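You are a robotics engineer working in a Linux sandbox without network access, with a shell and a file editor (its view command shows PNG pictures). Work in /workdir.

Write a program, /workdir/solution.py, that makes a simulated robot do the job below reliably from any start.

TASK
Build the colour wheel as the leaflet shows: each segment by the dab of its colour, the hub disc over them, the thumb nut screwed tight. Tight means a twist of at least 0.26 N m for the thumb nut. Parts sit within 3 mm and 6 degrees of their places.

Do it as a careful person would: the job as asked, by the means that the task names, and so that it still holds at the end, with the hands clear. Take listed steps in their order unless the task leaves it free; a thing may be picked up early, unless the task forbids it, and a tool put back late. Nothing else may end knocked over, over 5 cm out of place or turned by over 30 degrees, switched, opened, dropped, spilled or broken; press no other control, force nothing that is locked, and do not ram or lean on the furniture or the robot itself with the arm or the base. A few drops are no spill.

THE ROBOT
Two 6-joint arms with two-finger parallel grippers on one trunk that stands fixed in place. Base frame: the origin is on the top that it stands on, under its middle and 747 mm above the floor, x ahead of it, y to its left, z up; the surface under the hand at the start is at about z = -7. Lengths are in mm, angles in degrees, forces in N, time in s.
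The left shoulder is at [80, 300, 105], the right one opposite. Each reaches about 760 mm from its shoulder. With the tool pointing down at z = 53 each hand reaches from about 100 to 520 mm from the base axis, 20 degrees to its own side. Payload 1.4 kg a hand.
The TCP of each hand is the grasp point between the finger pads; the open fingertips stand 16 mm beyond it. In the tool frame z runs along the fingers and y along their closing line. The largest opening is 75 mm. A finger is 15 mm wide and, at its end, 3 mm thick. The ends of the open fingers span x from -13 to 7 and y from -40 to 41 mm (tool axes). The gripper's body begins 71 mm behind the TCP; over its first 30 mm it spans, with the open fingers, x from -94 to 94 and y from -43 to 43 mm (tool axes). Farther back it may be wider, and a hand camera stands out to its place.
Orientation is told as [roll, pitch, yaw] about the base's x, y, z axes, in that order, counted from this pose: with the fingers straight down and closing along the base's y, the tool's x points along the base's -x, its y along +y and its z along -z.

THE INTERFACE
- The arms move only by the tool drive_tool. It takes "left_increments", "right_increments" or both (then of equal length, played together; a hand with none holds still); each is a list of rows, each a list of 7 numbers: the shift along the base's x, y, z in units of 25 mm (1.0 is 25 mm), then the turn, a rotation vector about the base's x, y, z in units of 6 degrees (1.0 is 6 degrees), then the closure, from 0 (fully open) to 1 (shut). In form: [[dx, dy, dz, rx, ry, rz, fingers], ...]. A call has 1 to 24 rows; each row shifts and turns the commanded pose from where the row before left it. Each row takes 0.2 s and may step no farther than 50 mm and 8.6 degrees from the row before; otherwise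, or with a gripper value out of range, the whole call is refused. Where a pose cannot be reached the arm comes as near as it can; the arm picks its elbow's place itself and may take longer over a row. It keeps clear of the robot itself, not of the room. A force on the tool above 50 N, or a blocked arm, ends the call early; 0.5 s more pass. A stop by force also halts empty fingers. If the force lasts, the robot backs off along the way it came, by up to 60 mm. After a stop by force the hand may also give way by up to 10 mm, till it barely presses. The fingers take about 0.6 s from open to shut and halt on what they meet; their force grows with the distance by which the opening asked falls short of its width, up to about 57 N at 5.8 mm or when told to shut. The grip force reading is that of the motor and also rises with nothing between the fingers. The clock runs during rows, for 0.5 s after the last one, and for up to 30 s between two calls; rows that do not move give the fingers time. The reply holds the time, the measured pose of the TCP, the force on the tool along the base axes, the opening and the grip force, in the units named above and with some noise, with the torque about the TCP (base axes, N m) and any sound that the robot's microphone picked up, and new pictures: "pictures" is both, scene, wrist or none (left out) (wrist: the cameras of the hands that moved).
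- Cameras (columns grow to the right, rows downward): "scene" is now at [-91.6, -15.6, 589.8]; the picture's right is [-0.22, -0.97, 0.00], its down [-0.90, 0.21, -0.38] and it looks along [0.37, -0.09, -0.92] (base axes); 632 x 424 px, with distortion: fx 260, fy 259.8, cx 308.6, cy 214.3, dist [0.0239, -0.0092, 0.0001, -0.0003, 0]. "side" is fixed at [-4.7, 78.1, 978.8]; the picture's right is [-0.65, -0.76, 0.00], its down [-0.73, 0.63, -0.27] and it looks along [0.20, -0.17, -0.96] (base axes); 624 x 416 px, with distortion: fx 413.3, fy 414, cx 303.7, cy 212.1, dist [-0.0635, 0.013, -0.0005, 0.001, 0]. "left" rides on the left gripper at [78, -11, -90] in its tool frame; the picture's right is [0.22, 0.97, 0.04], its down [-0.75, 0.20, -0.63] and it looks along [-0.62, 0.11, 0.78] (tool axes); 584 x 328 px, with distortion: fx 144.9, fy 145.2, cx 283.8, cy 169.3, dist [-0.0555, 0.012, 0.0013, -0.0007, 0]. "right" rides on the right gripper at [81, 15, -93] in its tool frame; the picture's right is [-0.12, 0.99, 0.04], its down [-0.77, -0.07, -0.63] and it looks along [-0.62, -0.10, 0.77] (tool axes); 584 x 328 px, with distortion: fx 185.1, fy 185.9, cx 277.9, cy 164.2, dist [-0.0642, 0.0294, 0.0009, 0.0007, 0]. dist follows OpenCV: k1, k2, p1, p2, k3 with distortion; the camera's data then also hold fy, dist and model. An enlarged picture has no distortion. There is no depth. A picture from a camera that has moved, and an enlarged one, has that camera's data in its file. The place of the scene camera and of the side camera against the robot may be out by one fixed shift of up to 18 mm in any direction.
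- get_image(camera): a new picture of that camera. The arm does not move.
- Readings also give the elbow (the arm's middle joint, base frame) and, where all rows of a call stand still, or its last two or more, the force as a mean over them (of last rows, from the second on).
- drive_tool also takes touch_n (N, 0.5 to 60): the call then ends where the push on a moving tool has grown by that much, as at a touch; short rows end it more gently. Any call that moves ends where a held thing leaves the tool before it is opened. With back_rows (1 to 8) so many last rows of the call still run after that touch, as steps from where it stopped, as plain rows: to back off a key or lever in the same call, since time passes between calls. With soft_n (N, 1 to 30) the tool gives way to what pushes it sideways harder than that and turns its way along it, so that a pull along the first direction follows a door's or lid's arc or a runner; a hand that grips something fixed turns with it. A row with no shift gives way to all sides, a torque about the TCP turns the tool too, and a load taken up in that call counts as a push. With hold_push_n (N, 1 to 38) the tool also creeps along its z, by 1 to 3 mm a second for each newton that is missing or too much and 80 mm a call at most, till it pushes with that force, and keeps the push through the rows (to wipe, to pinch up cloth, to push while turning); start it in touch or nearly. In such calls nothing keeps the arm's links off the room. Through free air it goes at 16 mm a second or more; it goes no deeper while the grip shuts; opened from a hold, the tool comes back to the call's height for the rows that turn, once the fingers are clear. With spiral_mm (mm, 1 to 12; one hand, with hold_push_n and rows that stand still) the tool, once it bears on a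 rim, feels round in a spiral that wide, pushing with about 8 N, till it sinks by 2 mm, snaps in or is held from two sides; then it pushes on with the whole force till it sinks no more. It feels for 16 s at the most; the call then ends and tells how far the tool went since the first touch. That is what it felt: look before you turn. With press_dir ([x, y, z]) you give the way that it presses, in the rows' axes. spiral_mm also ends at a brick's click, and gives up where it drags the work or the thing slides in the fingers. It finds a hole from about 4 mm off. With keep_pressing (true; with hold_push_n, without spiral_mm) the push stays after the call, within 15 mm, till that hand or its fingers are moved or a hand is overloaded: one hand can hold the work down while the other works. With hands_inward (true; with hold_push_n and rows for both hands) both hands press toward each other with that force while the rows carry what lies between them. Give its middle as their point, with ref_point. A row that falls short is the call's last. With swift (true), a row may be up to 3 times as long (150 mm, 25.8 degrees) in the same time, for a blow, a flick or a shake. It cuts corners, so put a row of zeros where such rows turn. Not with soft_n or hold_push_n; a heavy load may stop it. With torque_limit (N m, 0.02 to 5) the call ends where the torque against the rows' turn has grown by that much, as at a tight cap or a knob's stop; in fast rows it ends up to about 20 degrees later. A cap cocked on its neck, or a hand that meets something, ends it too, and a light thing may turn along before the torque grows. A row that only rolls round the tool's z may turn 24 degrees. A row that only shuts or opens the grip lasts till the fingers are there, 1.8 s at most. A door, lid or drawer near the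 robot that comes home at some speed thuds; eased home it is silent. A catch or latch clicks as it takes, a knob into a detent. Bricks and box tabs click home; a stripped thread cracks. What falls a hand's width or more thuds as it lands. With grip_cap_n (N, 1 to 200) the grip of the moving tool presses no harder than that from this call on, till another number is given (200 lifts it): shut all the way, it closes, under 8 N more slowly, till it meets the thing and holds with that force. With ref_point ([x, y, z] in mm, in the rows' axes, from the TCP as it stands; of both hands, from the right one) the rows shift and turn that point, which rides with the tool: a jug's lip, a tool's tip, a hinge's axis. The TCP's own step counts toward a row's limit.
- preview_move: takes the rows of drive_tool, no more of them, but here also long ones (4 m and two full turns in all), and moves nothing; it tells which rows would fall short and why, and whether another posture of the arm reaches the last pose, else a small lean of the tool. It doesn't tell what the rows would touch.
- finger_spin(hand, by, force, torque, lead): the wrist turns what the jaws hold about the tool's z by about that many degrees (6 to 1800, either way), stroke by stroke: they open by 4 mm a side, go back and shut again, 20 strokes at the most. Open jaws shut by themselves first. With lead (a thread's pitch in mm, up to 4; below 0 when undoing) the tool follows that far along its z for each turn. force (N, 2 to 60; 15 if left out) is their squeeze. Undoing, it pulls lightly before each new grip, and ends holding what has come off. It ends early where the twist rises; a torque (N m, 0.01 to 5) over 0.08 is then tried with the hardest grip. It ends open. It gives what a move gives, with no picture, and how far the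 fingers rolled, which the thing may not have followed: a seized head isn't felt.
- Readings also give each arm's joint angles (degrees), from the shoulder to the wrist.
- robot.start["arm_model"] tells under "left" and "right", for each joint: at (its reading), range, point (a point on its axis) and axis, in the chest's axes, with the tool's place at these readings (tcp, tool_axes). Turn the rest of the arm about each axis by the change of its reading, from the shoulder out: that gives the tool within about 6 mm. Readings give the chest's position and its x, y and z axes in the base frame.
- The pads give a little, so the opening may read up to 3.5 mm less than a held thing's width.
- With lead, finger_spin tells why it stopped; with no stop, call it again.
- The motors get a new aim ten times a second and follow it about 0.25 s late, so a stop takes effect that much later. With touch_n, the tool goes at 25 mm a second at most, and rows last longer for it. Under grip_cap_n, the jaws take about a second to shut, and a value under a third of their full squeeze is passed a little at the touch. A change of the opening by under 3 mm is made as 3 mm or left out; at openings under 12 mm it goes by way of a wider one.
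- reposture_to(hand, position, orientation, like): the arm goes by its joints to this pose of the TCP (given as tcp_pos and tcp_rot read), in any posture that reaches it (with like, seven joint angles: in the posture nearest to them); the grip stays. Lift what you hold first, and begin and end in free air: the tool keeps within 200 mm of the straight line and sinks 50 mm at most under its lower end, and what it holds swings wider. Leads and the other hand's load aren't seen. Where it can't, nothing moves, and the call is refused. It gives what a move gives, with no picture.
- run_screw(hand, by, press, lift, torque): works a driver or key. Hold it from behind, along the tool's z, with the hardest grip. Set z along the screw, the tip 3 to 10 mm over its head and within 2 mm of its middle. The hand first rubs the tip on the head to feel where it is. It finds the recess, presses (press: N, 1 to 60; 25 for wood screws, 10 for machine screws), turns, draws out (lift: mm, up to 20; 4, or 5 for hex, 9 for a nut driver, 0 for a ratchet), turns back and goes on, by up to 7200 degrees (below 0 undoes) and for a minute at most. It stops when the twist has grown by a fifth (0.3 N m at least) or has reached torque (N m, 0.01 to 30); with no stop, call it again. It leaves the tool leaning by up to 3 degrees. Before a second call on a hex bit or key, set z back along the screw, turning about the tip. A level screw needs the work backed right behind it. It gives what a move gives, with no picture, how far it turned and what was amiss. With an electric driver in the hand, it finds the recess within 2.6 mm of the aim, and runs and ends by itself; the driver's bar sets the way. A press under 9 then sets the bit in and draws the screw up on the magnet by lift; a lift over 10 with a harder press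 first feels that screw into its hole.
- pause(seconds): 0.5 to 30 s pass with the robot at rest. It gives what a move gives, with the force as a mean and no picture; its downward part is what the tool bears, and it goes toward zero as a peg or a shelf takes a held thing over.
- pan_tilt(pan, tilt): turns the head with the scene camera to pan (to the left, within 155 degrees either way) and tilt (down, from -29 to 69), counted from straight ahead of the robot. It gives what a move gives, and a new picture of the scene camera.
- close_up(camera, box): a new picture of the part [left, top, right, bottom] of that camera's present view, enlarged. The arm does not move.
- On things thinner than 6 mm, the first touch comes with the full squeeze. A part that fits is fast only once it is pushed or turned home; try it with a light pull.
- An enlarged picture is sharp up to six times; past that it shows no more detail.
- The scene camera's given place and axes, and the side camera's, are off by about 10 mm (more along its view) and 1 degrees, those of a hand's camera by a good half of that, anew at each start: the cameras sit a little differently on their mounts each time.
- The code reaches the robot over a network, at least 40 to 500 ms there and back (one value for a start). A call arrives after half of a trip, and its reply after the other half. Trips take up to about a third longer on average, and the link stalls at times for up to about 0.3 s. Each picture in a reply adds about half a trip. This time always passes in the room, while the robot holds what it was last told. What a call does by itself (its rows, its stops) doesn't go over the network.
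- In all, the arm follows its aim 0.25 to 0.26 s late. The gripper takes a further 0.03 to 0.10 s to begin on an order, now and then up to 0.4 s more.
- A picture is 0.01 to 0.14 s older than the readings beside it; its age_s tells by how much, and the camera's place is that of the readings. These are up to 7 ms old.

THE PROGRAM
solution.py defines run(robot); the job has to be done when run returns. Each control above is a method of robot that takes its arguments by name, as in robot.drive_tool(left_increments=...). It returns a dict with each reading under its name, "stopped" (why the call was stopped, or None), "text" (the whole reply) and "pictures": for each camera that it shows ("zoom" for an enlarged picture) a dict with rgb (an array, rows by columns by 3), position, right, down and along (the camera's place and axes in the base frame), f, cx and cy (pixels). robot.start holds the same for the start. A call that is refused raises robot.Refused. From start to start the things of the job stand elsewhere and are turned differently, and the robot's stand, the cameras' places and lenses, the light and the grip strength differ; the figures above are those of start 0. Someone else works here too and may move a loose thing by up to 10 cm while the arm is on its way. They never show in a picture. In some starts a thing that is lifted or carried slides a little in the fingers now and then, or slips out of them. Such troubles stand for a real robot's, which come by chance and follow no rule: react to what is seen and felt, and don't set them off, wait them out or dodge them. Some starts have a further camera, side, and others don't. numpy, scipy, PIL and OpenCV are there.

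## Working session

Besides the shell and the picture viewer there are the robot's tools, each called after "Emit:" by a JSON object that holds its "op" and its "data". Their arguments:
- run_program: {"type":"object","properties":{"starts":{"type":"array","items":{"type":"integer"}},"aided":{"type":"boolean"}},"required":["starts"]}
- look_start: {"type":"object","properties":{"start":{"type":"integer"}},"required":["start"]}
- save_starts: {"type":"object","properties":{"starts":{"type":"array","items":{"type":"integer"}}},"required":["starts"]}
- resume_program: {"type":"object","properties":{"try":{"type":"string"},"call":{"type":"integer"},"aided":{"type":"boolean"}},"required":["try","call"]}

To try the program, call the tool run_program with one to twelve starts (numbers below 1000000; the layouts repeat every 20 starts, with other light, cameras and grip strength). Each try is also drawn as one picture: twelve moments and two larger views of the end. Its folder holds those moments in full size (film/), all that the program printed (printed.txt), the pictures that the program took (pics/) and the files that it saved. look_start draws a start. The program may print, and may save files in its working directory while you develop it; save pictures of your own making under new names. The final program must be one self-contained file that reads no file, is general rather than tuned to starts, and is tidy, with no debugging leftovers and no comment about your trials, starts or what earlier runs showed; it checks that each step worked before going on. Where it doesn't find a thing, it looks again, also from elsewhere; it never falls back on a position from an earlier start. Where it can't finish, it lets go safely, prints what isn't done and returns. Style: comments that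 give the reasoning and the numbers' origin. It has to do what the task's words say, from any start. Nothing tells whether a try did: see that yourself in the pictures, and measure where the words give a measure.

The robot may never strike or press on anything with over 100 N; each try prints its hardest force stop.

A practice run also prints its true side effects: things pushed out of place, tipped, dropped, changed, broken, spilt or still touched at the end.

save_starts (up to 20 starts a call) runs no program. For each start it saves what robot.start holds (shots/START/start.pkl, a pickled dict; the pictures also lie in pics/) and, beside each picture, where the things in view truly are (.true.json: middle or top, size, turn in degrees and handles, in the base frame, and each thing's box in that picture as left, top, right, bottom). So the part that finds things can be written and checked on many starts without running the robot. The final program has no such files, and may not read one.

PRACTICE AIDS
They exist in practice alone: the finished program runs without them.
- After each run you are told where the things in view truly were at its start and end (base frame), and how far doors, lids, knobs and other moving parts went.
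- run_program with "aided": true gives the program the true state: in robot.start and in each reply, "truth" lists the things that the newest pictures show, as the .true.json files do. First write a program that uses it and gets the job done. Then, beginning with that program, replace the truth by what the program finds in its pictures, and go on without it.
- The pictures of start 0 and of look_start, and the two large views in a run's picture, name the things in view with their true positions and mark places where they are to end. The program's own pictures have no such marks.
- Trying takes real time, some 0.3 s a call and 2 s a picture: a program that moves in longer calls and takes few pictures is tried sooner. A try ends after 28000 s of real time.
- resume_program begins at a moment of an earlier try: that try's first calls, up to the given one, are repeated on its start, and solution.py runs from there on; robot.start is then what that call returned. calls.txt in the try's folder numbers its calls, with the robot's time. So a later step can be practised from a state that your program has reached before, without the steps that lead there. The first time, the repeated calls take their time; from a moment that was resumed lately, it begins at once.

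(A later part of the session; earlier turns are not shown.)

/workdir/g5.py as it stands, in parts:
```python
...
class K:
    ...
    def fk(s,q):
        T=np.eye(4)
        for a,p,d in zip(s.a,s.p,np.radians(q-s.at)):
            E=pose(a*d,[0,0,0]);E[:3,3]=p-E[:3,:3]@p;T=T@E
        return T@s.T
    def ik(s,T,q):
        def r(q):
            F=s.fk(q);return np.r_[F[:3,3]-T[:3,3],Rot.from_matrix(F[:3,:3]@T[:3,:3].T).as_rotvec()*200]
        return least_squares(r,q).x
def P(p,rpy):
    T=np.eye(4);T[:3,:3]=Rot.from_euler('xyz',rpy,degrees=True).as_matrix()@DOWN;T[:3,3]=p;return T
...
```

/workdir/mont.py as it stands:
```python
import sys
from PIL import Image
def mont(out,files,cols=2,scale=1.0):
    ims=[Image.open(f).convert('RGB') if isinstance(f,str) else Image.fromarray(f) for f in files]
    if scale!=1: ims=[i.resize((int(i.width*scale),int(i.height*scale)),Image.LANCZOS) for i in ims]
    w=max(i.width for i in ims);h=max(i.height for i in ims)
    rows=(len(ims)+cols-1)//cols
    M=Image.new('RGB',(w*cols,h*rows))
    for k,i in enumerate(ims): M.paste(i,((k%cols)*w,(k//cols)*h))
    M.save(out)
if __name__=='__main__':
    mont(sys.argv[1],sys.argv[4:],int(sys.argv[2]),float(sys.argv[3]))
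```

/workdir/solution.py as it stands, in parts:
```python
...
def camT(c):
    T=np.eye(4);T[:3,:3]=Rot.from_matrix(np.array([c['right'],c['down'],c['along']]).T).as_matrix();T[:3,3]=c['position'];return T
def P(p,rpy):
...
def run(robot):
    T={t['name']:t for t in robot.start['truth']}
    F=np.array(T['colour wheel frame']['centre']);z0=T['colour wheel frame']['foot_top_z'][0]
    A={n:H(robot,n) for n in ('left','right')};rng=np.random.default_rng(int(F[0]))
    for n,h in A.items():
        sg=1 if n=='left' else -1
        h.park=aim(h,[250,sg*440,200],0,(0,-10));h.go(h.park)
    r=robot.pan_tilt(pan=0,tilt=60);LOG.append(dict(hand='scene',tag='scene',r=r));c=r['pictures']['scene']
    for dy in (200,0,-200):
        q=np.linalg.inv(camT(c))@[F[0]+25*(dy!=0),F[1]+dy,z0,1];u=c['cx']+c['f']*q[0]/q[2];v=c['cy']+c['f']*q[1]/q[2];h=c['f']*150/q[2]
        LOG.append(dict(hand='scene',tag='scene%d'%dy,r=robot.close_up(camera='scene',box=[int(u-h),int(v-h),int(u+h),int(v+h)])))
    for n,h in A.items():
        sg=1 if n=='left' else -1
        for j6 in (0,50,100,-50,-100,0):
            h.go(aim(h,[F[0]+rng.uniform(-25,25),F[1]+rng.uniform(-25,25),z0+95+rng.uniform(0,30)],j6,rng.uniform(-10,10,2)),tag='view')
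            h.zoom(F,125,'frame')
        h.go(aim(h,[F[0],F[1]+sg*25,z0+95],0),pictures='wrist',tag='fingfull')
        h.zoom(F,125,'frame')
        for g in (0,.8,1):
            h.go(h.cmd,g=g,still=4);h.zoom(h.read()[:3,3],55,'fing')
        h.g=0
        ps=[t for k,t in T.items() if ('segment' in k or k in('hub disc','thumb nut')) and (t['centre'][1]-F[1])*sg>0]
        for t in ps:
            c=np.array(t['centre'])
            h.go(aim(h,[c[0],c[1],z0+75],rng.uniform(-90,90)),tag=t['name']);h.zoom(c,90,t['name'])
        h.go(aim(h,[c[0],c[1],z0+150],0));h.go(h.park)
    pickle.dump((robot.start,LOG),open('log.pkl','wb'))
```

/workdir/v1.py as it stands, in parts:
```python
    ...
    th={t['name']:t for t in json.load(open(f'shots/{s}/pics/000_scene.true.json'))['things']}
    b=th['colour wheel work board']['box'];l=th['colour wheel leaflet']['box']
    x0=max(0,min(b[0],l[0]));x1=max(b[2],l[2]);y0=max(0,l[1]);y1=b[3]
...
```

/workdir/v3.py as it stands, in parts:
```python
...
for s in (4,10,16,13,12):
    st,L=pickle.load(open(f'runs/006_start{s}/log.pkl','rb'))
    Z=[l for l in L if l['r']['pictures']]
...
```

View /tmp/a.png

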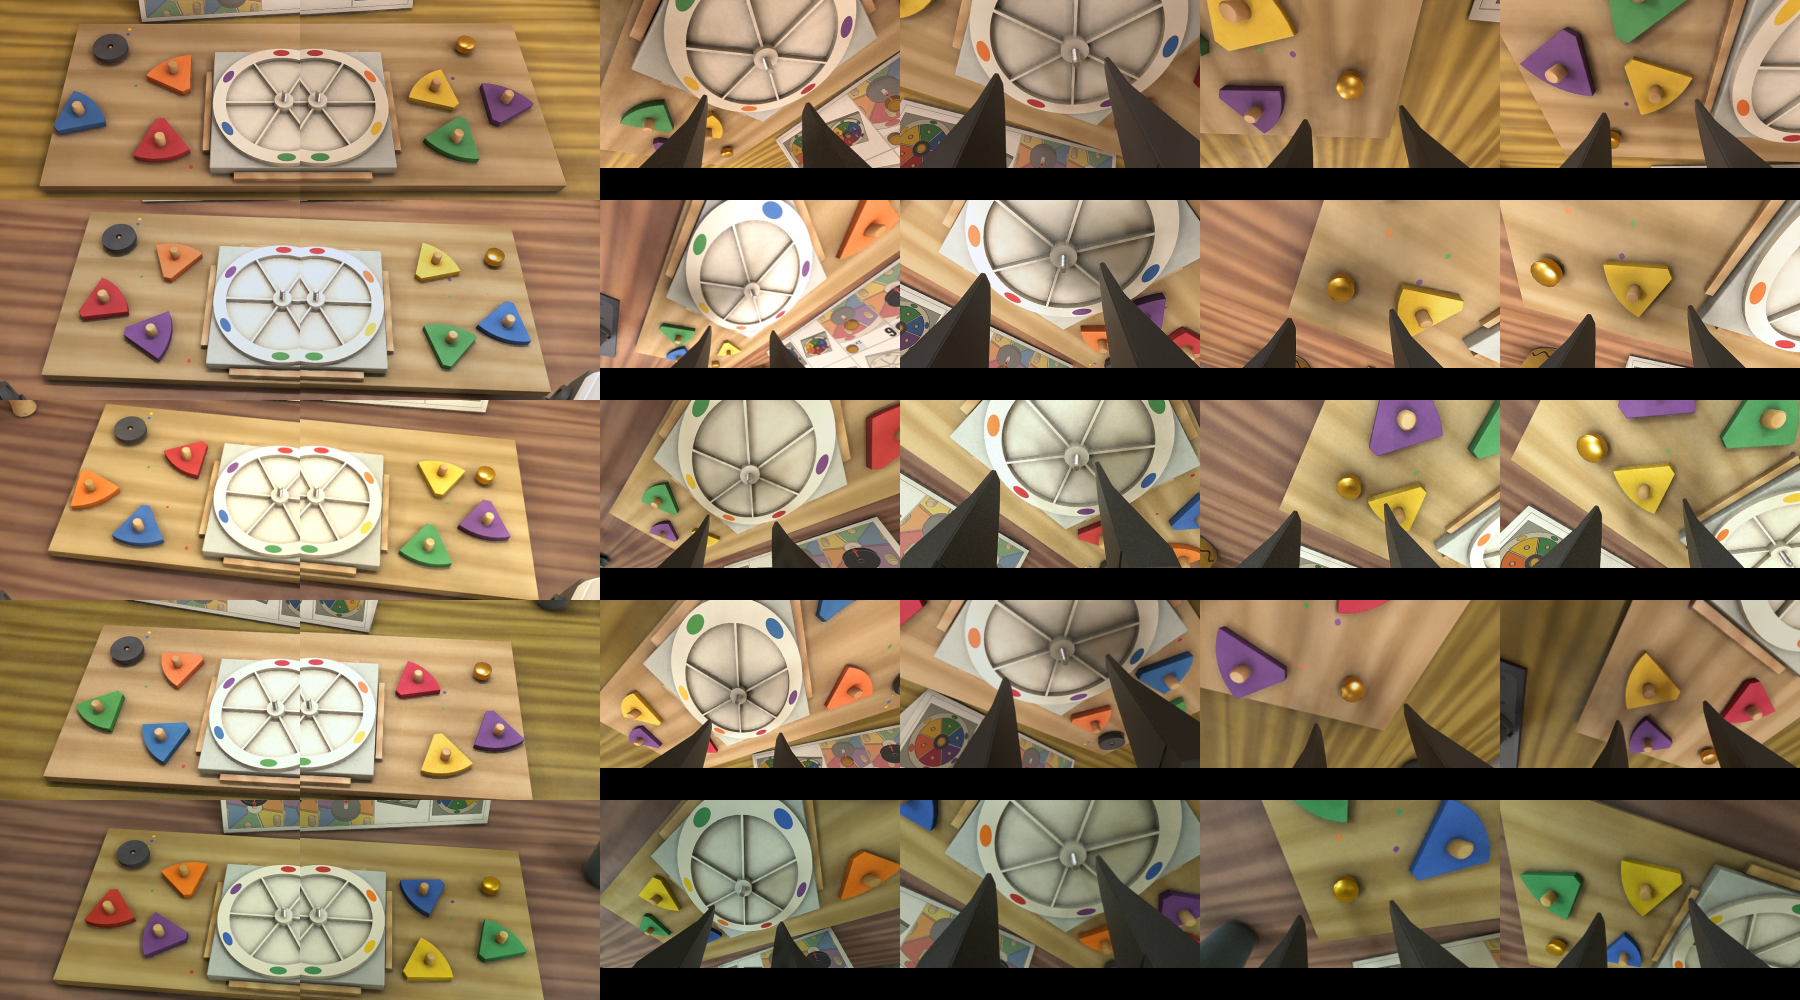

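```bash
mkdir -p /workdir/src; cd /workdir; cat > src/a_geom.py <<'E'
import cv2
import numpy as np
from scipy.optimize import least_squares
from scipy.spatial.transform import Rotation

# ---------------------------------------------------------------- poses
# A pose is a 4 x 4 matrix. Lengths are in mm and angles in degrees throughout.

UP = np.array([0.0, 0.0, 1.0])


def pose(shift=(0, 0, 0), turn=(0, 0, 0)):
    """Pose from a shift and a rotation vector."""
    out = np.eye(4)
    out[:3, :3] = cv2.Rodrigues(np.radians(np.asarray(turn, float)))[0]
    out[:3, 3] = shift
    return out


def yawed(angle):
    return pose(turn=(0, 0, angle))


def inv(p):
    return np.linalg.inv(p)


def apply(p, points):
    return np.asarray(points, float) @ p[:3, :3].T + p[:3, 3]


def about(point, turn):
    """Rotation about a point."""
    return pose(point, turn) @ pose(-np.asarray(point, float))


def turn_of(p):
    return Rotation.from_matrix(p[:3, :3]).as_rotvec(degrees=True)


def yaw_of(p):
    return np.degrees(np.arctan2(p[1, 0] - p[0, 1], p[0, 0] + p[1, 1]))


def tilt_of(p):
    return np.degrees(np.arccos(np.clip(abs(p[2, 2]), 0, 1)))


def wrap(angle):
    return (angle + 180) % 360 - 180


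def norm(v):
    return np.linalg.norm(v, axis=-1)


E
cat > src/b_shapes.py <<'E'
# ---------------------------------------------------------------- the kit's shapes
# Sizes are measured from enlarged pictures, for a frame 200 mm square. The whole kit
# differs from that by one factor, which the calibration finds.

COLOURS = ("red", "orange", "yellow", "green", "blue", "purple")  # the leaflet's order
DAB_ANGLE = {c: -60.0 * i for i, c in enumerate(COLOURS)}  # clockwise, as on the leaflet

# Frame: origin on the board under the stud, x toward the red dab.
FRAME_HALF, BASE_Z, FLOOR_Z, RIB_Z, RING_Z = 100.0, 17.0, 17.5, 25.0, 25.5
RING_IN, RING_OUT, RIB_HALF = 80.55, 98.5, 1.45
DAB_R, DAB_ALONG, DAB_ACROSS, DAB_Z = 89.6, 12.0, 6.0, 25.8
BOSS_R, BOSS_Z, STUD_Z = 13.3, 29.7, 50.5
# Segment: origin on its underside at the middle of its arc's circle, x toward the arc.
SEG_R, SEG_THICK, SEG_CORNER, SEG_TIP = 79.25, 11.1, (69.5, 38.0), (13.9, 5.9)
KNOB_X, KNOB_R, KNOB_Z = 54.2, 6.95, 29.1
SEG_SEAT = 0.65  # this far out from the stud, a segment has even play all round
# Disc and nut: origin in the middle of the underside.
DISC_R, DISC_THICK, DISC_HOLE, DISC_REST = 25.0, 8.7, 5.0, 6.8
NUT_R, NUT_Z, COLLAR_R, COLLAR_Z = 14.0, 19.5, 8.5, 7.0


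def arc(radius, z, n, centre=(0, 0), span=(0, 360), across=None):
    """Rows of point, tangent and outward normal along a level circle or ellipse."""
    a = np.radians(span[0] + (span[1] - span[0]) * (np.arange(n) + 0.5) / n)
    c, s, zero, ry = np.cos(a), np.sin(a), np.zeros(n), across or radius
    rows = np.c_[centre[0] + radius * c, centre[1] + ry * s, zero + z,
                 -radius * s, ry * c, zero, ry * c, radius * s, zero]
    rows[:, 3:] /= norm(rows[:, 3:6])[:, None]
    return rows


def line(a, b, z, n):
    """The same rows along a level line; outward is to its right."""
    a, b = np.array(a, float), np.array(b, float)
    dx, dy = (b - a) / norm(b - a)
    points = a + np.outer((np.arange(n) + 0.5) / n, b - a)
    return np.c_[points, np.tile([z, dx, dy, 0, dy, -dx, 0], (n, 1))]


def flanks(radius, z0, z1, eye, n, centre=(0, 0)):
    """The same rows along the two side outlines of an upright cylinder."""
    to_eye = eye[:2] - centre
    graze = np.arccos(min(1.0, radius / norm(to_eye)))
    rows = []
    for a in np.arctan2(to_eye[1], to_eye[0]) + np.array([-graze, graze]):
        c, s = np.cos(a), np.sin(a)
        rows += [[centre[0] + radius * c, centre[1] + radius * s, z, 0, 0, 1, c, s, 0]
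                 for z in np.linspace(z0, z1, n)]
    return np.array(rows)


def turned(rows, angle):
    return (rows.reshape(-1, 3) @ yawed(angle)[:3, :3].T).reshape(rows.shape)


def raised(rows, dz):
    return rows + np.r_[0, 0, dz, np.zeros(6)]


def facing(rows, eye):
    """How far the eye stands in front of the wall that belongs to each row."""
    return ((eye - rows[:, :3]) * rows[:, 6:]).sum(1)


def prism(foot, height, eye):
    """Outline of a prism as the eye sees it, and its top edges inside that outline."""
    front = facing(foot, eye)
    top = raised(foot, height)
    return np.vstack([foot[front > 0], top[front <= 0]]), top[front > 0.25 * norm(eye)]


class Frame:
    """edges(eye) gives the edges where the colour changes, then all other sharp ones."""
    middle = np.array([0, 0, RING_Z])
    dab = arc(DAB_ACROSS, DAB_Z, 20, (DAB_R, 0), across=DAB_ALONG)

    def edges(self, eye):
        rib = np.vstack([line((20, y), (74, y), RIB_Z, 7) for y in (-RIB_HALF, RIB_HALF)])
        corner = np.vstack([line((FRAME_HALF, y), (FRAME_HALF, 1.5 * y), BASE_Z, 4)
                            for y in (-64, 64)])
        others = [arc(RING_IN, RING_Z, 60), arc(RING_OUT, RING_Z, 72), arc(BOSS_R, BOSS_Z, 18)]
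        others += [turned(rib, a) for a in range(30, 360, 60)]
        others += [turned(corner, a) for a in range(0, 360, 90)]
        return np.vstack([turned(self.dab, a) for a in DAB_ANGLE.values()]), np.vstack(others)


class Segment:
    middle = np.array([KNOB_X, 0, SEG_THICK])
    rest_z, width = 0.0, 2 * KNOB_R

    def __init__(self):
        (cx, cy), (tx, ty) = SEG_CORNER, SEG_TIP
        half = np.degrees(np.arctan2(cy, cx))
        self.foot = np.vstack([line((tx, -ty), (cx, -cy), 0, 22),
                               arc(SEG_R, 0, 26, span=(-half, half)),
                               line((cx, cy), (tx, ty), 0, 22), line((tx, ty), (tx, -ty), 0, 4)])
        knob = arc(KNOB_R, SEG_THICK, 12, (KNOB_X, 0))
        self.solids = [np.vstack([self.foot, raised(self.foot, SEG_THICK)])[:, :3],
                       np.vstack([knob, raised(knob, KNOB_Z - SEG_THICK)])[:, :3]]

    def edges(self, eye):
        outline, inner = prism(self.foot, SEG_THICK, eye)
        root = arc(KNOB_R, SEG_THICK, 16, (KNOB_X, 0))
        sides = flanks(KNOB_R, SEG_THICK + 2, KNOB_Z - 3, eye, 4, (KNOB_X, 0))
        return outline, np.vstack([inner, root[facing(root, eye) > 0], sides])


class Disc:
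    middle = np.array([0, 0, DISC_THICK / 2])
    rest_z, width = DISC_REST, 2 * DISC_R
    foot = arc(DISC_R, 0, 60)
    solids = [np.vstack([foot, raised(foot, DISC_THICK)])[:, :3]]

    def edges(self, eye):
        outline, inner = prism(self.foot, DISC_THICK, eye)
        return outline, np.vstack([inner, arc(DISC_HOLE, DISC_THICK, 20)])


class Nut:
    middle = np.array([0, 0, (COLLAR_Z + NUT_Z) / 2])
    rest_z, width = 0.0, 2 * NUT_R
    foot = arc(NUT_R, COLLAR_Z, 48)
    solids = [np.vstack([arc(COLLAR_R, 0, 12), foot, raised(foot, NUT_Z - COLLAR_Z)])[:, :3]]

    def edges(self, eye):
        outline, inner = prism(self.foot, NUT_Z - COLLAR_Z, eye)
        return np.vstack([outline, flanks(NUT_R, COLLAR_Z + 2, NUT_Z - 2, eye, 3)]), inner


FRAME = Frame()
SHAPES = {**dict.fromkeys(COLOURS, Segment()), "disc": Disc(), "nut": Nut()}


E
cat > src/c_vision.py <<'E'
# ---------------------------------------------------------------- seeing

def tint_of(rgb):
    """Colour without brightness, as a complex number: its angle is the hue.

    The 30 grey levels added to the sum keep the grain of dark places from counting."""
    r, g, b = np.moveaxis(np.asarray(rgb, np.float32), -1, 0)
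    return ((2 * r - g - b) / np.sqrt(6) + 1j * (g - b) / np.sqrt(2)) / (r + g + b + 30)


def camera_pose(picture):
    out = pose(picture["position"])
    axes = np.array([picture["right"], picture["down"], picture["along"]]).T
    out[:3, :3] = Rotation.from_matrix(axes).as_matrix()
    return out


def sample(image, uv):
    """Values of an image at pixel positions (an array of one or two dimensions of them)."""
    grid = np.ascontiguousarray(uv.reshape(len(uv), -1, 2), np.float32)
    values = cv2.remap(image, grid, None, cv2.INTER_LINEAR, borderMode=cv2.BORDER_REPLICATE)
    return values.reshape(uv.shape[:-1] + image.shape[2:])


class View:
    """An enlarged picture (so without distortion) and where its camera is believed to be."""

    def __init__(self, picture, place, size):
        self.rgb = cv2.GaussianBlur(np.asarray(picture["rgb"], np.float32), (0, 0), 0.7)
        self.tint = tint_of(cv2.GaussianBlur(self.rgb, (0, 0), 0.8))
        self.f, self.centre = picture["f"], np.array([picture["cx"], picture["cy"]])
        self.place, self.size = place, size
        self.clear = np.zeros(self.tint.shape, np.float32)  # 0 where something is in the way
        self.clear[3:-3, 3:-3] = 1

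    def pixels(self, points):
        q = apply(inv(self.place), points)
        return self.centre + self.f * q[..., :2] / np.maximum(q[..., 2:], 1.0)

    def px_per_mm(self, point):
        return self.f / max(apply(inv(self.place), point)[2], 1.0)

    def hull(self, points, grow=0):
        """Mask of what a convex solid covers, widened by some pixels."""
        mask = np.zeros(self.clear.shape, np.uint8)
        corners = cv2.convexHull(np.clip(self.pixels(points), -1e4, 1e4).round().astype(np.int32))
        cv2.fillConvexPoly(mask, corners, 1)
        if grow >= 1:
            cv2.polylines(mask, [corners], True, 1, int(2 * grow))
        return mask > 0

    def hide(self, points, margin):
        self.clear[self.hull(points, 2 + margin * self.px_per_mm(points.mean(0)))] = 0

    def hide_part(self, shape, where, margin=1.0):
        for solid in shape.solids:
            self.hide(apply(where, solid * self.size), margin)

    def edge_lines(self, rows, where):
        """The visible ones of a shape's edge rows: points, pixels and outward normals."""
        points = apply(where, rows[:, :3] * self.size)
        uv = self.pixels(points)
        along = self.pixels(points + 0.05 * rows[:, 3:6] @ where[:3, :3].T) - uv
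        out = self.pixels(points + 0.05 * rows[:, 6:] @ where[:3, :3].T) - uv
        normal = along[:, ::-1] * [1, -1] / (norm(along)[:, None] + 1e-9)
        normal *= np.where((normal * out).sum(1) < 0, -1, 1)[:, None]
        seen = sample(self.clear, uv) > 0.99
        return rows[seen, :3] * self.size, uv[seen], normal[seen]

    def nearest_edges(self, image, uv, normal, reach, weak, falling):
        """Offset along each normal to the likeliest edge within reach, and its weight."""
        steps = np.arange(-np.ceil(reach) - 1.5, np.ceil(reach) + 1.6, 0.5)
        grid = uv[:, None] + normal[:, None] * steps[:, None]
        profile = sample(image, grid)
        drop = profile[:, :-2] - profile[:, 2:]
        slope = drop if falling else norm(drop)
        before, at, after = slope[:, :-2], slope[:, 1:-1], slope[:, 2:]
        steps = steps[2:-2]
        peak = (at >= before) & (at > after) & (at > weak) & (sample(self.clear, grid)[:, 2:-2] > 0.99)
        merit = peak * np.sqrt(np.abs(at)) * np.exp(-(steps / reach) ** 2)
        pick = (np.arange(len(uv)), merit.argmax(1))
        bend = np.minimum(before[pick] - 2 * at[pick] + after[pick], -1e-9)
        offset = steps[pick[1]] + np.clip(0.25 * (before[pick] - after[pick]) / bend, -0.25, 0.25)
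        return offset, peak[pick] * np.clip(at[pick] / (3 * weak), 0, 1)


def fit_pose(view, shape, start, likeness, reach, doubt, expected=None):
    """Fit a shape's edges to the picture, beginning within `reach` mm of them.

    The first rounds follow the outline in `likeness` (high where the shape's colour is),
    which shadows and side faces don't disturb; the last ones take every sharp edge.
    `doubt` holds the spreads of shift and turn (base axes) about the expected pose.
    Returns the pose and the share of its outline that the picture bears out."""
    where, middle = start, shape.middle * view.size
    expected = start if expected is None else expected
    scale = view.px_per_mm(apply(start, middle))
    rounds = [(max(reach * scale * k, 2.5), True) for k in (1, 1, 0.6, 0.4, 0.25, 0.15)]
    rounds += [(2.0, False), (1.5, False), (1.5, False)]
    prior = np.diag(1 / np.asarray(doubt, float) ** 2)
    support = 0.0
    for pixels, by_colour in rounds:
        outline, others = shape.edges(apply(inv(where), view.place[:3, 3]) / view.size)
        points, uv, normal = view.edge_lines(outline if by_colour else np.vstack([outline, others]), where)
        if len(points) < 12:
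            return where, 0.0
        image, weak = (likeness, 0.03) if by_colour else (view.rgb, 3.0)
        offset, weight = view.nearest_edges(image, uv, normal, pixels, weak, by_colour)
        found = uv + normal * offset[:, None]
        spread = pixels / 4
        for _ in range(4):
            world, pivot = apply(where, points), apply(where, middle)
            uv = view.pixels(world)
            miss = ((found - uv) * normal).sum(1)
            by_shift = np.stack([((view.pixels(world + 0.01 * e) - uv) * normal).sum(1) / 0.01
                                 for e in np.eye(3)], 1)
            slopes = np.c_[by_shift, np.radians(np.cross(world - pivot, by_shift))]
            w = weight / (1 + (miss / spread) ** 2) / (2 * spread) ** 2
            drift = np.r_[pivot - apply(expected, middle), turn_of(where @ inv(expected))]
            step = np.linalg.solve((slopes.T * w) @ slopes + prior, (slopes.T * w) @ miss - prior @ drift)
            where = pose(step[:3]) @ about(pivot, step[3:]) @ where
        if by_colour:
            support = float(np.mean((weight > 0) & (np.abs(miss) < max(1.2, 0.6 * scale))))
    return where, support


def search_pose(view, start, middle, points, merit, doubt, tries=3000):
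    """The pose near `start` whose projected points have most merit (cross-entropy search)."""
    rng = np.random.default_rng(0)
    pivot = apply(start, middle * view.size)
    arms = apply(start, points * view.size) - pivot
    doubt = np.asarray(doubt, float)
    steps = rng.normal(size=(tries, 6)) * doubt
    for shrink in (0.4, 0.25, 0.15, 0.08, 0.04, 0):
        turns = Rotation.from_rotvec(steps[:, 3:], degrees=True).as_matrix()
        world = pivot + steps[:, None, :3] + arms @ turns.transpose(0, 2, 1)
        best = steps[np.argsort(-merit(view.pixels(world)))[:25]]
        steps = np.vstack([best, np.repeat(best, 24, 0) + rng.normal(size=(600, 6)) * doubt * shrink])
    return pose(best[0, :3]) @ about(pivot, best[0, 3:]) @ start


# Hues of the six paints against a neutral ground, as angles of tint_of.
PAINT_HUE = dict(zip(COLOURS, (-3, 22, 48, 140, 213, 280)))


def painted(view):
    """How much more colourful each pixel is than the frame's cream, 0 to 1."""
    return np.clip((np.abs(view.tint - (0.012 + 0.02j)) - 0.03) / 0.12, 0, 1).astype(np.float32)


def search_frame(view, start, doubt, tries=12000):
    """Rough pose of the frame: each dab on its paint, with plain ring on both sides of it."""
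    blur = 2.5 * view.px_per_mm(start[:3, 3])
    paint = painted(view)
    hue = np.degrees(np.angle(view.tint - (0.012 + 0.02j)))
    maps = [paint * np.exp(-(wrap(hue - PAINT_HUE[c]) / 25) ** 2) for c in COLOURS]
    bright = np.clip(view.rgb.mean(2) / np.percentile(view.rgb, 90) * 4 - 1.6, 0, 1)
    *maps, plain = [cv2.GaussianBlur((m * view.clear).astype(np.float32), (0, 0), blur)
                    for m in maps + [(1 - paint) * bright]]
    spots = [(DAB_R, 0), (DAB_R, -16), (DAB_R, 16), (DAB_R - 18, 0)]
    points = np.array([apply(yawed(DAB_ANGLE[c] + a), (r, 0, DAB_Z)) for c in COLOURS for r, a in spots])

    def merit(uv):
        ring = sample(plain, uv).reshape(len(uv), 6, 4)[:, :, 1:].mean(2)
        return sum(np.sqrt(sample(m, uv[:, 4 * i])) * ring[:, i] for i, m in enumerate(maps))

    return search_pose(view, start, FRAME.middle, points, merit, doubt, tries)


E
cat > build.sh <<'E'
cd /workdir; cat src/[0a-y]*.py > lib.py
if [ "$1" = final ]; then cp lib.py solution.py; elif [ -n "$1" ]; then cat lib.py src/z_$1.py > solution.py; fi
E
cat > dv.py <<'E'
from lib import *
import pickle
from mont import mont
np.set_printoptions(precision=2,suppress=True,linewidth=200)
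def overlay(view,items,k=1.0,mask=True):
    im=np.clip(view.rgb,0,255).astype(np.uint8).copy()
    if mask:
        e=cv2.morphologyEx((view.clear>.5).astype(np.uint8),cv2.MORPH_GRADIENT,np.ones((2,2)))>0;im[e]=(0,255,255)
    im=cv2.resize(im,None,fx=k,fy=k,interpolation=cv2.INTER_CUBIC if k>1 else cv2.INTER_AREA)
    for shape,where in items:
        rows=np.vstack(shape.edges(apply(inv(where),view.place[:3,3])/view.size))
        for u in (view.edge_lines(rows,where)[1]+.5)*k-.5: cv2.circle(im,tuple(np.round(u*16).astype(int).tolist()),12,(255,0,255),-1,cv2.LINE_AA,4)
    return im
def label(im,t):
    cv2.putText(im,t,(3,14),0,.5,(0,0,0),3);cv2.putText(im,t,(3,14),0,.5,(255,255,255),1);return im
CAL=(4,10,12,13,16,18,19,1,5,6)
def load(s):
    st,L=pickle.load(open(f'runs/006_start{s}/log.pkl','rb'))
    T={t['name']:t for t in st['truth']};f=T['colour wheel frame'];size=T['colour wheel work board']['size'][0]/646.8
    F=pose([*f['centre'][:2],(f['foot_top_z'][0]+f['foot_top_z'][1]-50.4*size+f['centre'][2]-25.2*size)/3],[0,0,f['yaw']+90])
    return st,L,T,F,size
E
cat > t1.py <<'E'
from dv import *
import time
out={};bad=[]
for s in CAL:
    st,L,T,F,size=load(s);res=[];t0=time.time()
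    for i,l in enumerate(L):
        if l['tag'] in('frame','scene0'):
            c=l['r']['pictures']['zoom'];v=View(c,camera_pose(c),size)
            g=search_frame(v,F,(20,20,10,4,4,3))
            w,sup=fit_pose(v,FRAME,g,painted(v),5,(30,30,30,10,10,10))
            res.append(sup);out[s,i]=(inv(v.place)@w,sup)
            bad.append((sup,label(overlay(v,[(FRAME,w)],.75),f'{s} {i} {sup:.2f}')))
    print(s,np.array(res),round(time.time()-t0,1))
pickle.dump(out,open('/tmp/t1.pkl','wb'))
bad.sort(key=lambda x:x[0]);mont('/tmp/a.png',[b[1] for b in bad[:12]],4)
E
sh build.sh; python3 t1.py
```

```text
4 [0.89 0.9  0.81 0.69 0.88 0.78 1.   0.87 0.81 0.61 0.74 0.9  0.91 0.8  0.75] 1.1
10 [0.85 0.72 0.69 0.62 0.65 0.64 0.74 0.7  0.87 0.78 0.79 0.96 0.93 0.86 0.94] 1.0
12 [0.94 0.98 0.97 0.96 0.97 0.92 0.93 0.92 0.74 0.72 0.72 0.89 0.81 0.76 0.78] 1.0
13 [0.83 0.9  0.82 0.75 0.77 0.82 0.86 0.86 0.69 0.7  0.74 0.73 0.74 0.72 0.67] 1.0
16 [0.82 0.96 0.8  0.74 0.78 0.82 0.86 0.88 0.82 0.78 0.8  0.82 0.84 0.8  0.88] 1.0
18 [0.9  0.75 0.71 0.7  0.65 0.67 0.71 0.65 0.79 0.69 0.73 0.79 0.82 0.78 0.77] 1.0
19 [0.9  0.84 0.84 0.7  0.71 0.72 0.85 0.86 0.71 0.72 0.71 0.76 0.78 0.76 0.71] 1.0
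1 [1.   0.89 0.89 0.81 0.85 0.86 0.86 0.85 0.75 0.72 0.72 0.82 0.8  0.7  0.68] 0.9
5 [0.8  0.76 0.85 0.66 0.79 0.7  0.6  0.69 0.84 0.78 0.76 0.9  0.83 0.84 0.86] 0.9
6 [0.86 0.82 0.74 0.73 0.66 0.82 0.82 0.77 0.78 0.72 0.72 0.73 0.89 0.77 0.8 ] 1.0
```

View /tmp/a.png

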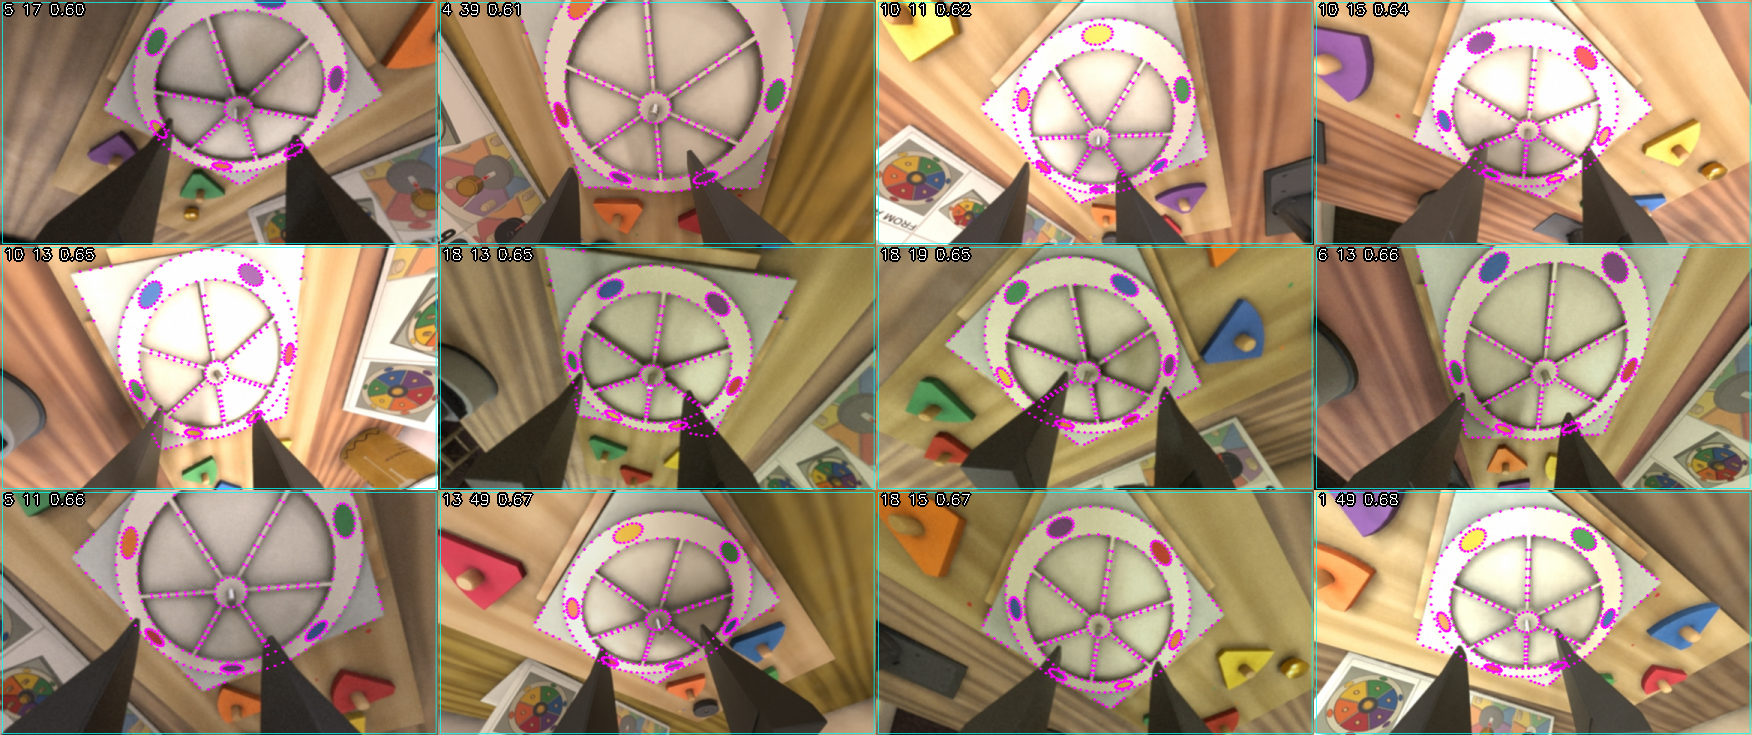

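```bash
cd /workdir; cat > t2.py <<'E'
from dv import *
from g5 import K,P
fix=pickle.load(open('/tmp/t1.pkl','rb'))
def data(s,n):
    st,L,T,F,size=load(s);k=K(st,n);D=[];Ms=[]
    for i,l in enumerate(L):
        if l['tag']=='frame' and l['hand']==n:
            r=l['last'];q=np.delete(r[n+'_joint angles'],2);R=P(r[n+'_tcp_pos'],r[n+'_tcp_rot'])
            C=camera_pose(l['r']['pictures']['zoom']);Ms.append(inv(R)@C);D.append([q,C,fix[s,i][0]])
    M=Ms[0]@pose(np.mean([(inv(Ms[0])@m)[:3,3] for m in Ms],0),np.mean([turn_of(inv(Ms[0])@m) for m in Ms],0))
    for d in D: d[0]=k.ik(d[1]@inv(M),d[0])
    return k,M,D,F,size,np.std([m[:3,3] for m in Ms],0)
def lever(q):
    a=np.radians(q[1]);b=np.radians(103.8-q[1]-q[2]);return np.sin(a),np.cos(b)
def run(sig,show=False):
  tot=[];X=[]
  for s in CAL:
    for n in('left','right'):
        k,M,D,F,size,sd=DATA[s,n]
        def res(x,raw=False):
            y=x*sig;out=[]
            for q,C,Z in D:
                l=lever(q);qq=q+y[:6]+np.r_[0,y[19]*(l[0]-.5),y[20]*(l[1]-.95),0,0,0]+y[21:27]*(q-[50,30,70,75,90,0])/100
                Z=Z.copy();Z[:3,3]*=1+y[18]
                W=pose(y[12:15])@about(k.p[0],y[15:18])@k.fk(qq)@pose(y[6:9])@M@pose(turn=y[9:12])@Z
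                out.append(np.r_[W[:3,3]-F[:3,3],turn_of(W@inv(F))])
            if raw:return np.array(out)
            return np.r_[(np.array(out)/[.5,.5,.5,.15,.15,.15]).ravel(),x]
        r=least_squares(res,np.zeros(27),method='lm');e=res(r.x,True);tot.append(e);X.append(r.x*sig)
        if show: print(s,n[0],'rms',np.sqrt((e**2).mean(0)),'q',X[-1][:6],'m',X[-1][6:12])
  print('rms',np.sqrt((np.vstack(tot)**2).mean(0)));print(' mean',np.mean(X,0)[sig>0]);print(' std ',np.std(X,0)[sig>0]);return X
DATA={(s,n):data(s,n) for s in CAL for n in('left','right')}
if __name__=='__main__':
    print(np.max([d[5] for d in DATA.values()],0))
    base=np.r_[[3]*6,[4]*3,[.6]*3,[.5]*3,0,0,.05,.002,0,0,[0]*6]
    run(base,True)
    for name,idx,v in (('base',slice(12,18),[5,5,5,1,1,.3]),('sag',slice(19,21),2),('gain',slice(21,27),2),('scale',18,.03)):
        b=base.copy();b[idx]=v;print(name);run(b)
E
python3 t2.py
```

```text
[0.46 0.64 0.4 ]
4 l rms [0.99 0.75 0.73 0.15 0.19 0.16] q [ 1.31 -1.97  5.1  -5.27  0.1   0.44] m [ 1.84 -1.42 -4.79  0.25 -0.35 -0.22]
4 r rms [0.57 0.69 0.72 0.11 0.12 0.16] q [ 0.11  0.09  1.24 -0.83  1.59  1.98] m [ 0.42  0.57 -0.17 -0.55  0.04  0.1 ]
10 l rms [0.36 0.42 0.66 0.13 0.15 0.16] q [ 1.87 -0.67  0.71 -1.77  2.87  3.32] m [ 1.7  -0.5   0.51  0.28  0.5   0.31]
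10 r rms [0.37 0.65 0.42 0.08 0.09 0.15] q [ 0.33 -0.42  0.79 -0.77  0.23  3.3 ] m [-4.89  4.86 12.67 -0.25  0.23  0.05]
12 l rms [0.5  0.56 0.39 0.05 0.08 0.14] q [ 0.16  0.4   1.46 -0.95  1.83 -0.1 ] m [-1.3   3.63 -2.98 -0.16  0.06 -0.16]
12 r rms [0.85 1.02 0.78 0.12 0.12 0.12] q [-1.37  1.71  0.37  0.86 -0.26 -2.06] m [ 0.3   4.61 -8.44 -0.03  0.38 -0.09]
13 l rms [0.73 0.81 0.62 0.09 0.09 0.13] q [-0.69  1.11  0.37  0.77  1.19 -0.88] m [-3.62  8.45  2.21  0.46  0.   -0.5 ]
13 r rms [0.56 0.45 0.54 0.07 0.11 0.14] q [ 0.25 -1.2   3.52 -3.   -0.65  1.87] m [ 8.39 -3.71 -9.46 -0.11 -0.27  0.16]
16 l rms [0.89 0.71 0.41 0.13 0.13 0.13] q [ 1.08 -0.49  1.55 -2.14  1.5   1.08] m [ 5.87  1.85 -8.24 -0.03 -0.03 -0.26]
16 r rms [0.66 0.81 0.44 0.13 0.11 0.13] q [ 1.02  0.84  0.03 -0.28  2.74 -1.4 ] m [ 6.11  6.09 -8.16 -0.48  0.11 -0.29]
18 l rms [1.27 1.28 1.38 0.15 0.16 0.16] q [-0.29  2.67 -2.25  3.09  1.94 -6.01] m [ 2.33 -0.51 -5.25 -0.81 -0.52 -0.12]
18 r rms [0.77 0.59 0.66 0.11 0.08 0.1 ] q [ 0.46  1.63 -1.66  1.44  2.97 -1.7 ] m [-2.24  3.51 -3.38 -0.27 -0.21 -0.5 ]
19 l rms [1.02 0.73 0.45 0.07 0.05 0.15] q [-0.8   2.51 -3.65  3.89  0.64 -3.04] m [-2.57 -3.29  1.44  0.37 -0.32  0.09]
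19 r rms [0.54 0.84 0.62 0.11 0.13 0.13] q [ 0.22  1.64 -0.81  1.43  2.96 -2.45] m [  2.79   5.29 -12.18  -0.22   0.36  -0.17]
1 l rms [0.63 0.46 0.44 0.05 0.09 0.15] q [-1.56  0.31  1.91 -0.27 -3.09 -4.07] m [12.53 -2.14 -8.16 -0.17 -0.04  0.24]
1 r rms [0.41 0.75 0.41 0.1  0.06 0.11] q [ 0.04 -0.77  2.36 -2.16 -0.06  2.32] m [ 6.99  4.81 -7.94 -0.06  0.27  0.09]
5 l rms [1.13 1.2  0.91 0.11 0.18 0.15] q [ 2.91 -2.35  3.06 -4.75  2.18  0.37] m [-3.47 -1.66  3.62  0.07 -0.17 -0.04]
5 r rms [0.61 0.67 0.53 0.08 0.12 0.11] q [-0.83  0.98 -0.69  1.52 -0.36 -2.66] m [ 2.    7.14  2.79 -0.4  -0.07 -0.7 ]
6 l rms [0.89 0.92 1.19 0.08 0.17 0.14] q [-0.25 -1.7   3.15 -2.37 -2.63  4.07] m [-4.55  5.24  3.67  0.36  0.16 -0.43]
6 r rms [0.62 0.68 0.36 0.11 0.08 0.16] q [-1.04  1.75 -1.45  2.72  0.67 -1.9 ] m [-12.8   -3.18  -1.    -0.15   0.09   0.04]
rms [0.76 0.78 0.69 0.1  0.12 0.14]
 mean [ 0.15  0.3   0.75 -0.44  0.82 -0.38  0.79  1.98 -2.66 -0.1   0.01 -0.12  0.07  0.13 -0.03 -0.    0.  ]
 std  [1.08 1.44 2.09 2.41 1.67 2.63 5.5  3.73 5.94 0.32 0.26 0.26 0.7  0.66 0.26 0.   0.  ]
base
rms [0.48 0.47 0.2  0.07 0.06 0.14]
 mean [-0.22 -0.13  0.56 -0.03  0.13 -0.7   0.63  1.93 -2.05 -0.09  0.01 -0.11  0.65  0.14 -1.42  0.02 -0.41 -0.    0.  ]
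 std  [0.62 0.39 1.12 1.76 1.69 2.31 5.47 3.77 5.12 0.34 0.25 0.26 7.79 3.52 2.71 0.67 0.32 0.01 0.  ]
sag
rms [0.74 0.74 0.45 0.1  0.12 0.14]
 mean [ 0.15  0.28  0.72 -0.42  0.82 -0.38  0.77  1.99 -2.57 -0.09  0.01 -0.12  0.02  0.04 -0.01 -0.    0.   -0.06 -0.37]
 std  [1.08 1.55 2.44 2.6  1.67 2.65 5.51 3.75 5.68 0.31 0.25 0.26 0.45 0.43 0.21 0.   0.   1.26 1.26]
gain
rms [0.56 0.52 0.45 0.11 0.1  0.12]
 mean [ 0.13  0.29  0.49 -0.15  0.83 -0.37  0.36  2.02 -1.66 -0.1   0.02 -0.12 -0.06  0.02 -0.04 -0.    0.   -1.45 -0.42 -0.45 -1.04 -1.02  0.03]
 std  [1.09 1.58 2.1  2.3  1.64 2.65 5.62 3.74 4.24 0.31 0.25 0.26 0.26 0.19 0.1  0.   0.   1.74 0.92 1.04 1.01 1.04 0.18]
scale
rms [0.73 0.76 0.69 0.1  0.12 0.14]
 mean [ 0.15  0.31  0.71 -0.4   0.82 -0.38  1.08  1.92 -3.19 -0.09  0.01 -0.12  0.06  0.12 -0.01 -0.    0.  ]
 std  [1.08 1.45 2.1  2.4  1.67 2.63 5.4  3.74 5.14 0.32 0.26 0.26 0.68 0.63 0.22 0.   0.01]
```

```bash
cd /workdir; cat > t3.py <<'E'
from t2 import *
def run2(sig,show=False):
  tot=[];X={}
  for s in CAL:
    for n in('left','right'):
        k,M,D,F,size,sd=DATA[s,n]
        def res(x,raw=False):
            y=x*sig;out=[]
            for q,C,Z in D:
                l=lever(q);qq=q+y[:6]+np.r_[0,y[19]*(l[0]-.5),y[20]*(l[1]-.95),0,0,0]+y[21:27]*(q-[50,30,70,75,90,0])/100
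                Z=Z.copy();Z[:3,3]*=1+y[18]
                W=pose(y[12:15])@about(k.p[0],y[15:18])@k.fk(qq)@pose(y[6:9])@M@pose(turn=y[9:12])@Z
                out.append(np.r_[W[:3,3]-F[:3,3],turn_of(W@inv(F))-[0,0,y[27]]])
            if raw:return np.array(out)
            return np.r_[(np.array(out)/[.4,.4,.3,.1,.1,.1]).ravel(),x]
        r=least_squares(res,np.zeros(28),method='lm');e=res(r.x,True);tot.append(e);X[s,n]=y=r.x*sig
        if show and s in(4,10,18): print(s,n[0],'q',y[:6],'b',y[12:15],'\n',e.T)
  A=np.array(list(X.values()))
  print('rms',np.sqrt((np.vstack(tot)**2).mean(0)));print(' mean',np.mean(A,0)[sig>0]);print(' std ',np.std(A,0)[sig>0]);return X
if __name__=='__main__':
    base=np.r_[1,1,1.5,2.5,2.5,2.5,[6]*3,[.5]*3,[8]*3,0,0,0,.002,0,0,[0]*6,.3]
    run2(base)
    b=base.copy();b[19:21]=1.5;X=run2(b,True)
    Ms={key:pose(y[6:9])@DATA[key][1]@pose(turn=y[9:12]) for key,y in X.items()};pickle.dump((X,Ms),open('/tmp/t3.pkl','wb'))
    ims=[]
    for s in CAL[:5]:
        st,L,T,F,size=load(s)
        for l in L:
            if l['tag']=='fing':
                n=l['hand'];v=View(l['r']['pictures']['zoom'],Ms[s,n],1);w=l['last'][n+'_opening']
                if w>50:continue
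                im=l['r']['pictures']['zoom']['rgb'].copy()
                for u in v.pixels([[0,sg*w/2,z] for sg in(-1,1) for z in(16,0,-16)]): cv2.circle(im,tuple(np.round(u).astype(int).tolist()),1,(255,0,255),-1)
                u=v.pixels([0,0,0]).astype(int);im=cv2.getRectSubPix(im,(150,150),(float(u[0]),float(u[1])));ims.append(label(cv2.resize(im,None,fx=2,fy=2),str(w)))
    mont('/tmp/a.png',ims[:18],6)
E
python3 t3.py
```

```text
rms [0.51 0.48 0.44 0.08 0.09 0.14]
 mean [-0.28  0.1   0.36  0.14  0.78 -0.86  0.62  2.04 -3.09 -0.1  -0.04 -0.06 -1.39  0.27 -3.36  0.   -0.02]
 std  [0.51 0.37 1.16 1.85 1.66 2.34 5.46 4.15 6.76 0.35 0.23 0.22 9.03 4.54 3.77 0.   0.09]
4 l q [-0.02  0.23 -0.55 -2.02 -0.13 -0.94] b [-12.32   0.1   -5.  ] 
 [[ 0.07  0.66 -0.52 -0.74  1.17  0.4  -1.  ]
 [-0.35  0.61  0.18 -0.77  0.88  0.06 -0.61]
 [ 0.25 -0.38 -0.89  0.73  0.56  0.02 -0.29]
 [-0.   -0.06  0.04 -0.05 -0.03 -0.13 -0.02]
 [-0.1   0.14  0.13 -0.07 -0.02  0.11  0.08]
 [-0.07  0.18 -0.09 -0.2   0.07  0.22 -0.14]]
4 r q [-0.65 -0.83  0.67  0.67  1.57  1.17] b [  0.3    6.36 -12.18] 
 [[-0.19 -0.4  -0.22  0.99  0.08 -0.44  0.17]
 [-0.17  0.29  0.13 -0.7   0.59  0.62 -0.76]
 [ 0.15  1.1   0.56 -0.67 -0.89 -0.12 -0.11]
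 [-0.06  0.06  0.15  0.03  0.01  0.17 -0.1 ]
 [ 0.1   0.02 -0.08 -0.09  0.1   0.03  0.19]
 [ 0.1   0.09  0.02 -0.29  0.18  0.07 -0.17]]
10 l q [ 0.57 -0.73 -0.16 -1.04  2.81  2.05] b [-7.64 -4.43 -6.8 ] 
 [[-0.35  0.21  0.16 -0.19  0.02  0.45 -0.29]
 [-0.36  0.11 -0.05 -0.49  0.13  0.34  0.33]
 [-0.24  0.07 -0.37  0.87  0.31 -0.36 -0.27]
 [-0.01 -0.12 -0.03 -0.1  -0.04  0.13  0.05]
 [-0.02  0.05 -0.   -0.11  0.1   0.03  0.13]
 [-0.2   0.19  0.17 -0.22  0.    0.04  0.01]]
10 r q [-0.46 -0.06 -0.49  0.23  0.24  2.29] b [-5.26  2.2  -4.62] 
 [[-0.52 -0.01  0.38  0.39 -0.14 -0.25  0.17]
 [-0.12  0.66 -0.3  -0.17  0.03  0.1  -0.21]
 [ 0.09  0.1   0.39 -0.2  -0.19 -0.07 -0.1 ]
 [-0.15  0.11 -0.02  0.05  0.08 -0.06  0.  ]
 [-0.04 -0.02  0.06 -0.04  0.03 -0.04  0.07]
 [ 0.19  0.11 -0.01 -0.22 -0.15  0.16 -0.07]]
18 l q [-0.11  0.2   2.08  1.28  1.9  -5.86] b [10.38 -8.02  2.98] 
 [[-0.58  0.02  0.57 -0.83  1.01  0.17 -0.39]
 [-0.38  0.02  0.89 -0.01 -0.88  0.25  0.14]
 [ 0.42 -0.66 -1.42 -0.    1.26  0.7  -0.31]
 [-0.01 -0.1   0.14 -0.02 -0.34 -0.06 -0.11]
 [ 0.08 -0.01  0.19  0.19 -0.23  0.14  0.1 ]
 [-0.24  0.29  0.01 -0.13 -0.12  0.1   0.1 ]]
18 r q [ 0.27  0.39  0.17  0.95  2.95 -1.99] b [1.85 5.39 0.89] 
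 [[-0.19 -0.02  0.52  1.02 -0.21 -0.76 -0.38]
 [-0.24  0.51 -0.3  -0.65  0.11  0.51  0.04]
 [-0.34  0.79  0.53 -0.21 -0.55 -0.43  0.2 ]
 [-0.11  0.14  0.01  0.06 -0.01  0.04 -0.  ]
 [ 0.01 -0.01 -0.03  0.05  0.08  0.07 -0.01]
 [ 0.05  0.03  0.05 -0.25  0.03  0.03  0.07]]
rms [0.5  0.46 0.42 0.08 0.09 0.14]
 mean [-0.24 -0.16  0.56  0.22  0.78 -0.81  0.57  2.05 -3.38 -0.11 -0.04 -0.06 -0.49 -0.09 -4.56  0.    0.3   0.08 -0.02]
 std  [0.51 0.33 0.99 1.8  1.66 2.39 5.49 4.15 6.7  0.34 0.23 0.22 8.66 4.87 4.11 0.   0.45 0.59 0.09]
```

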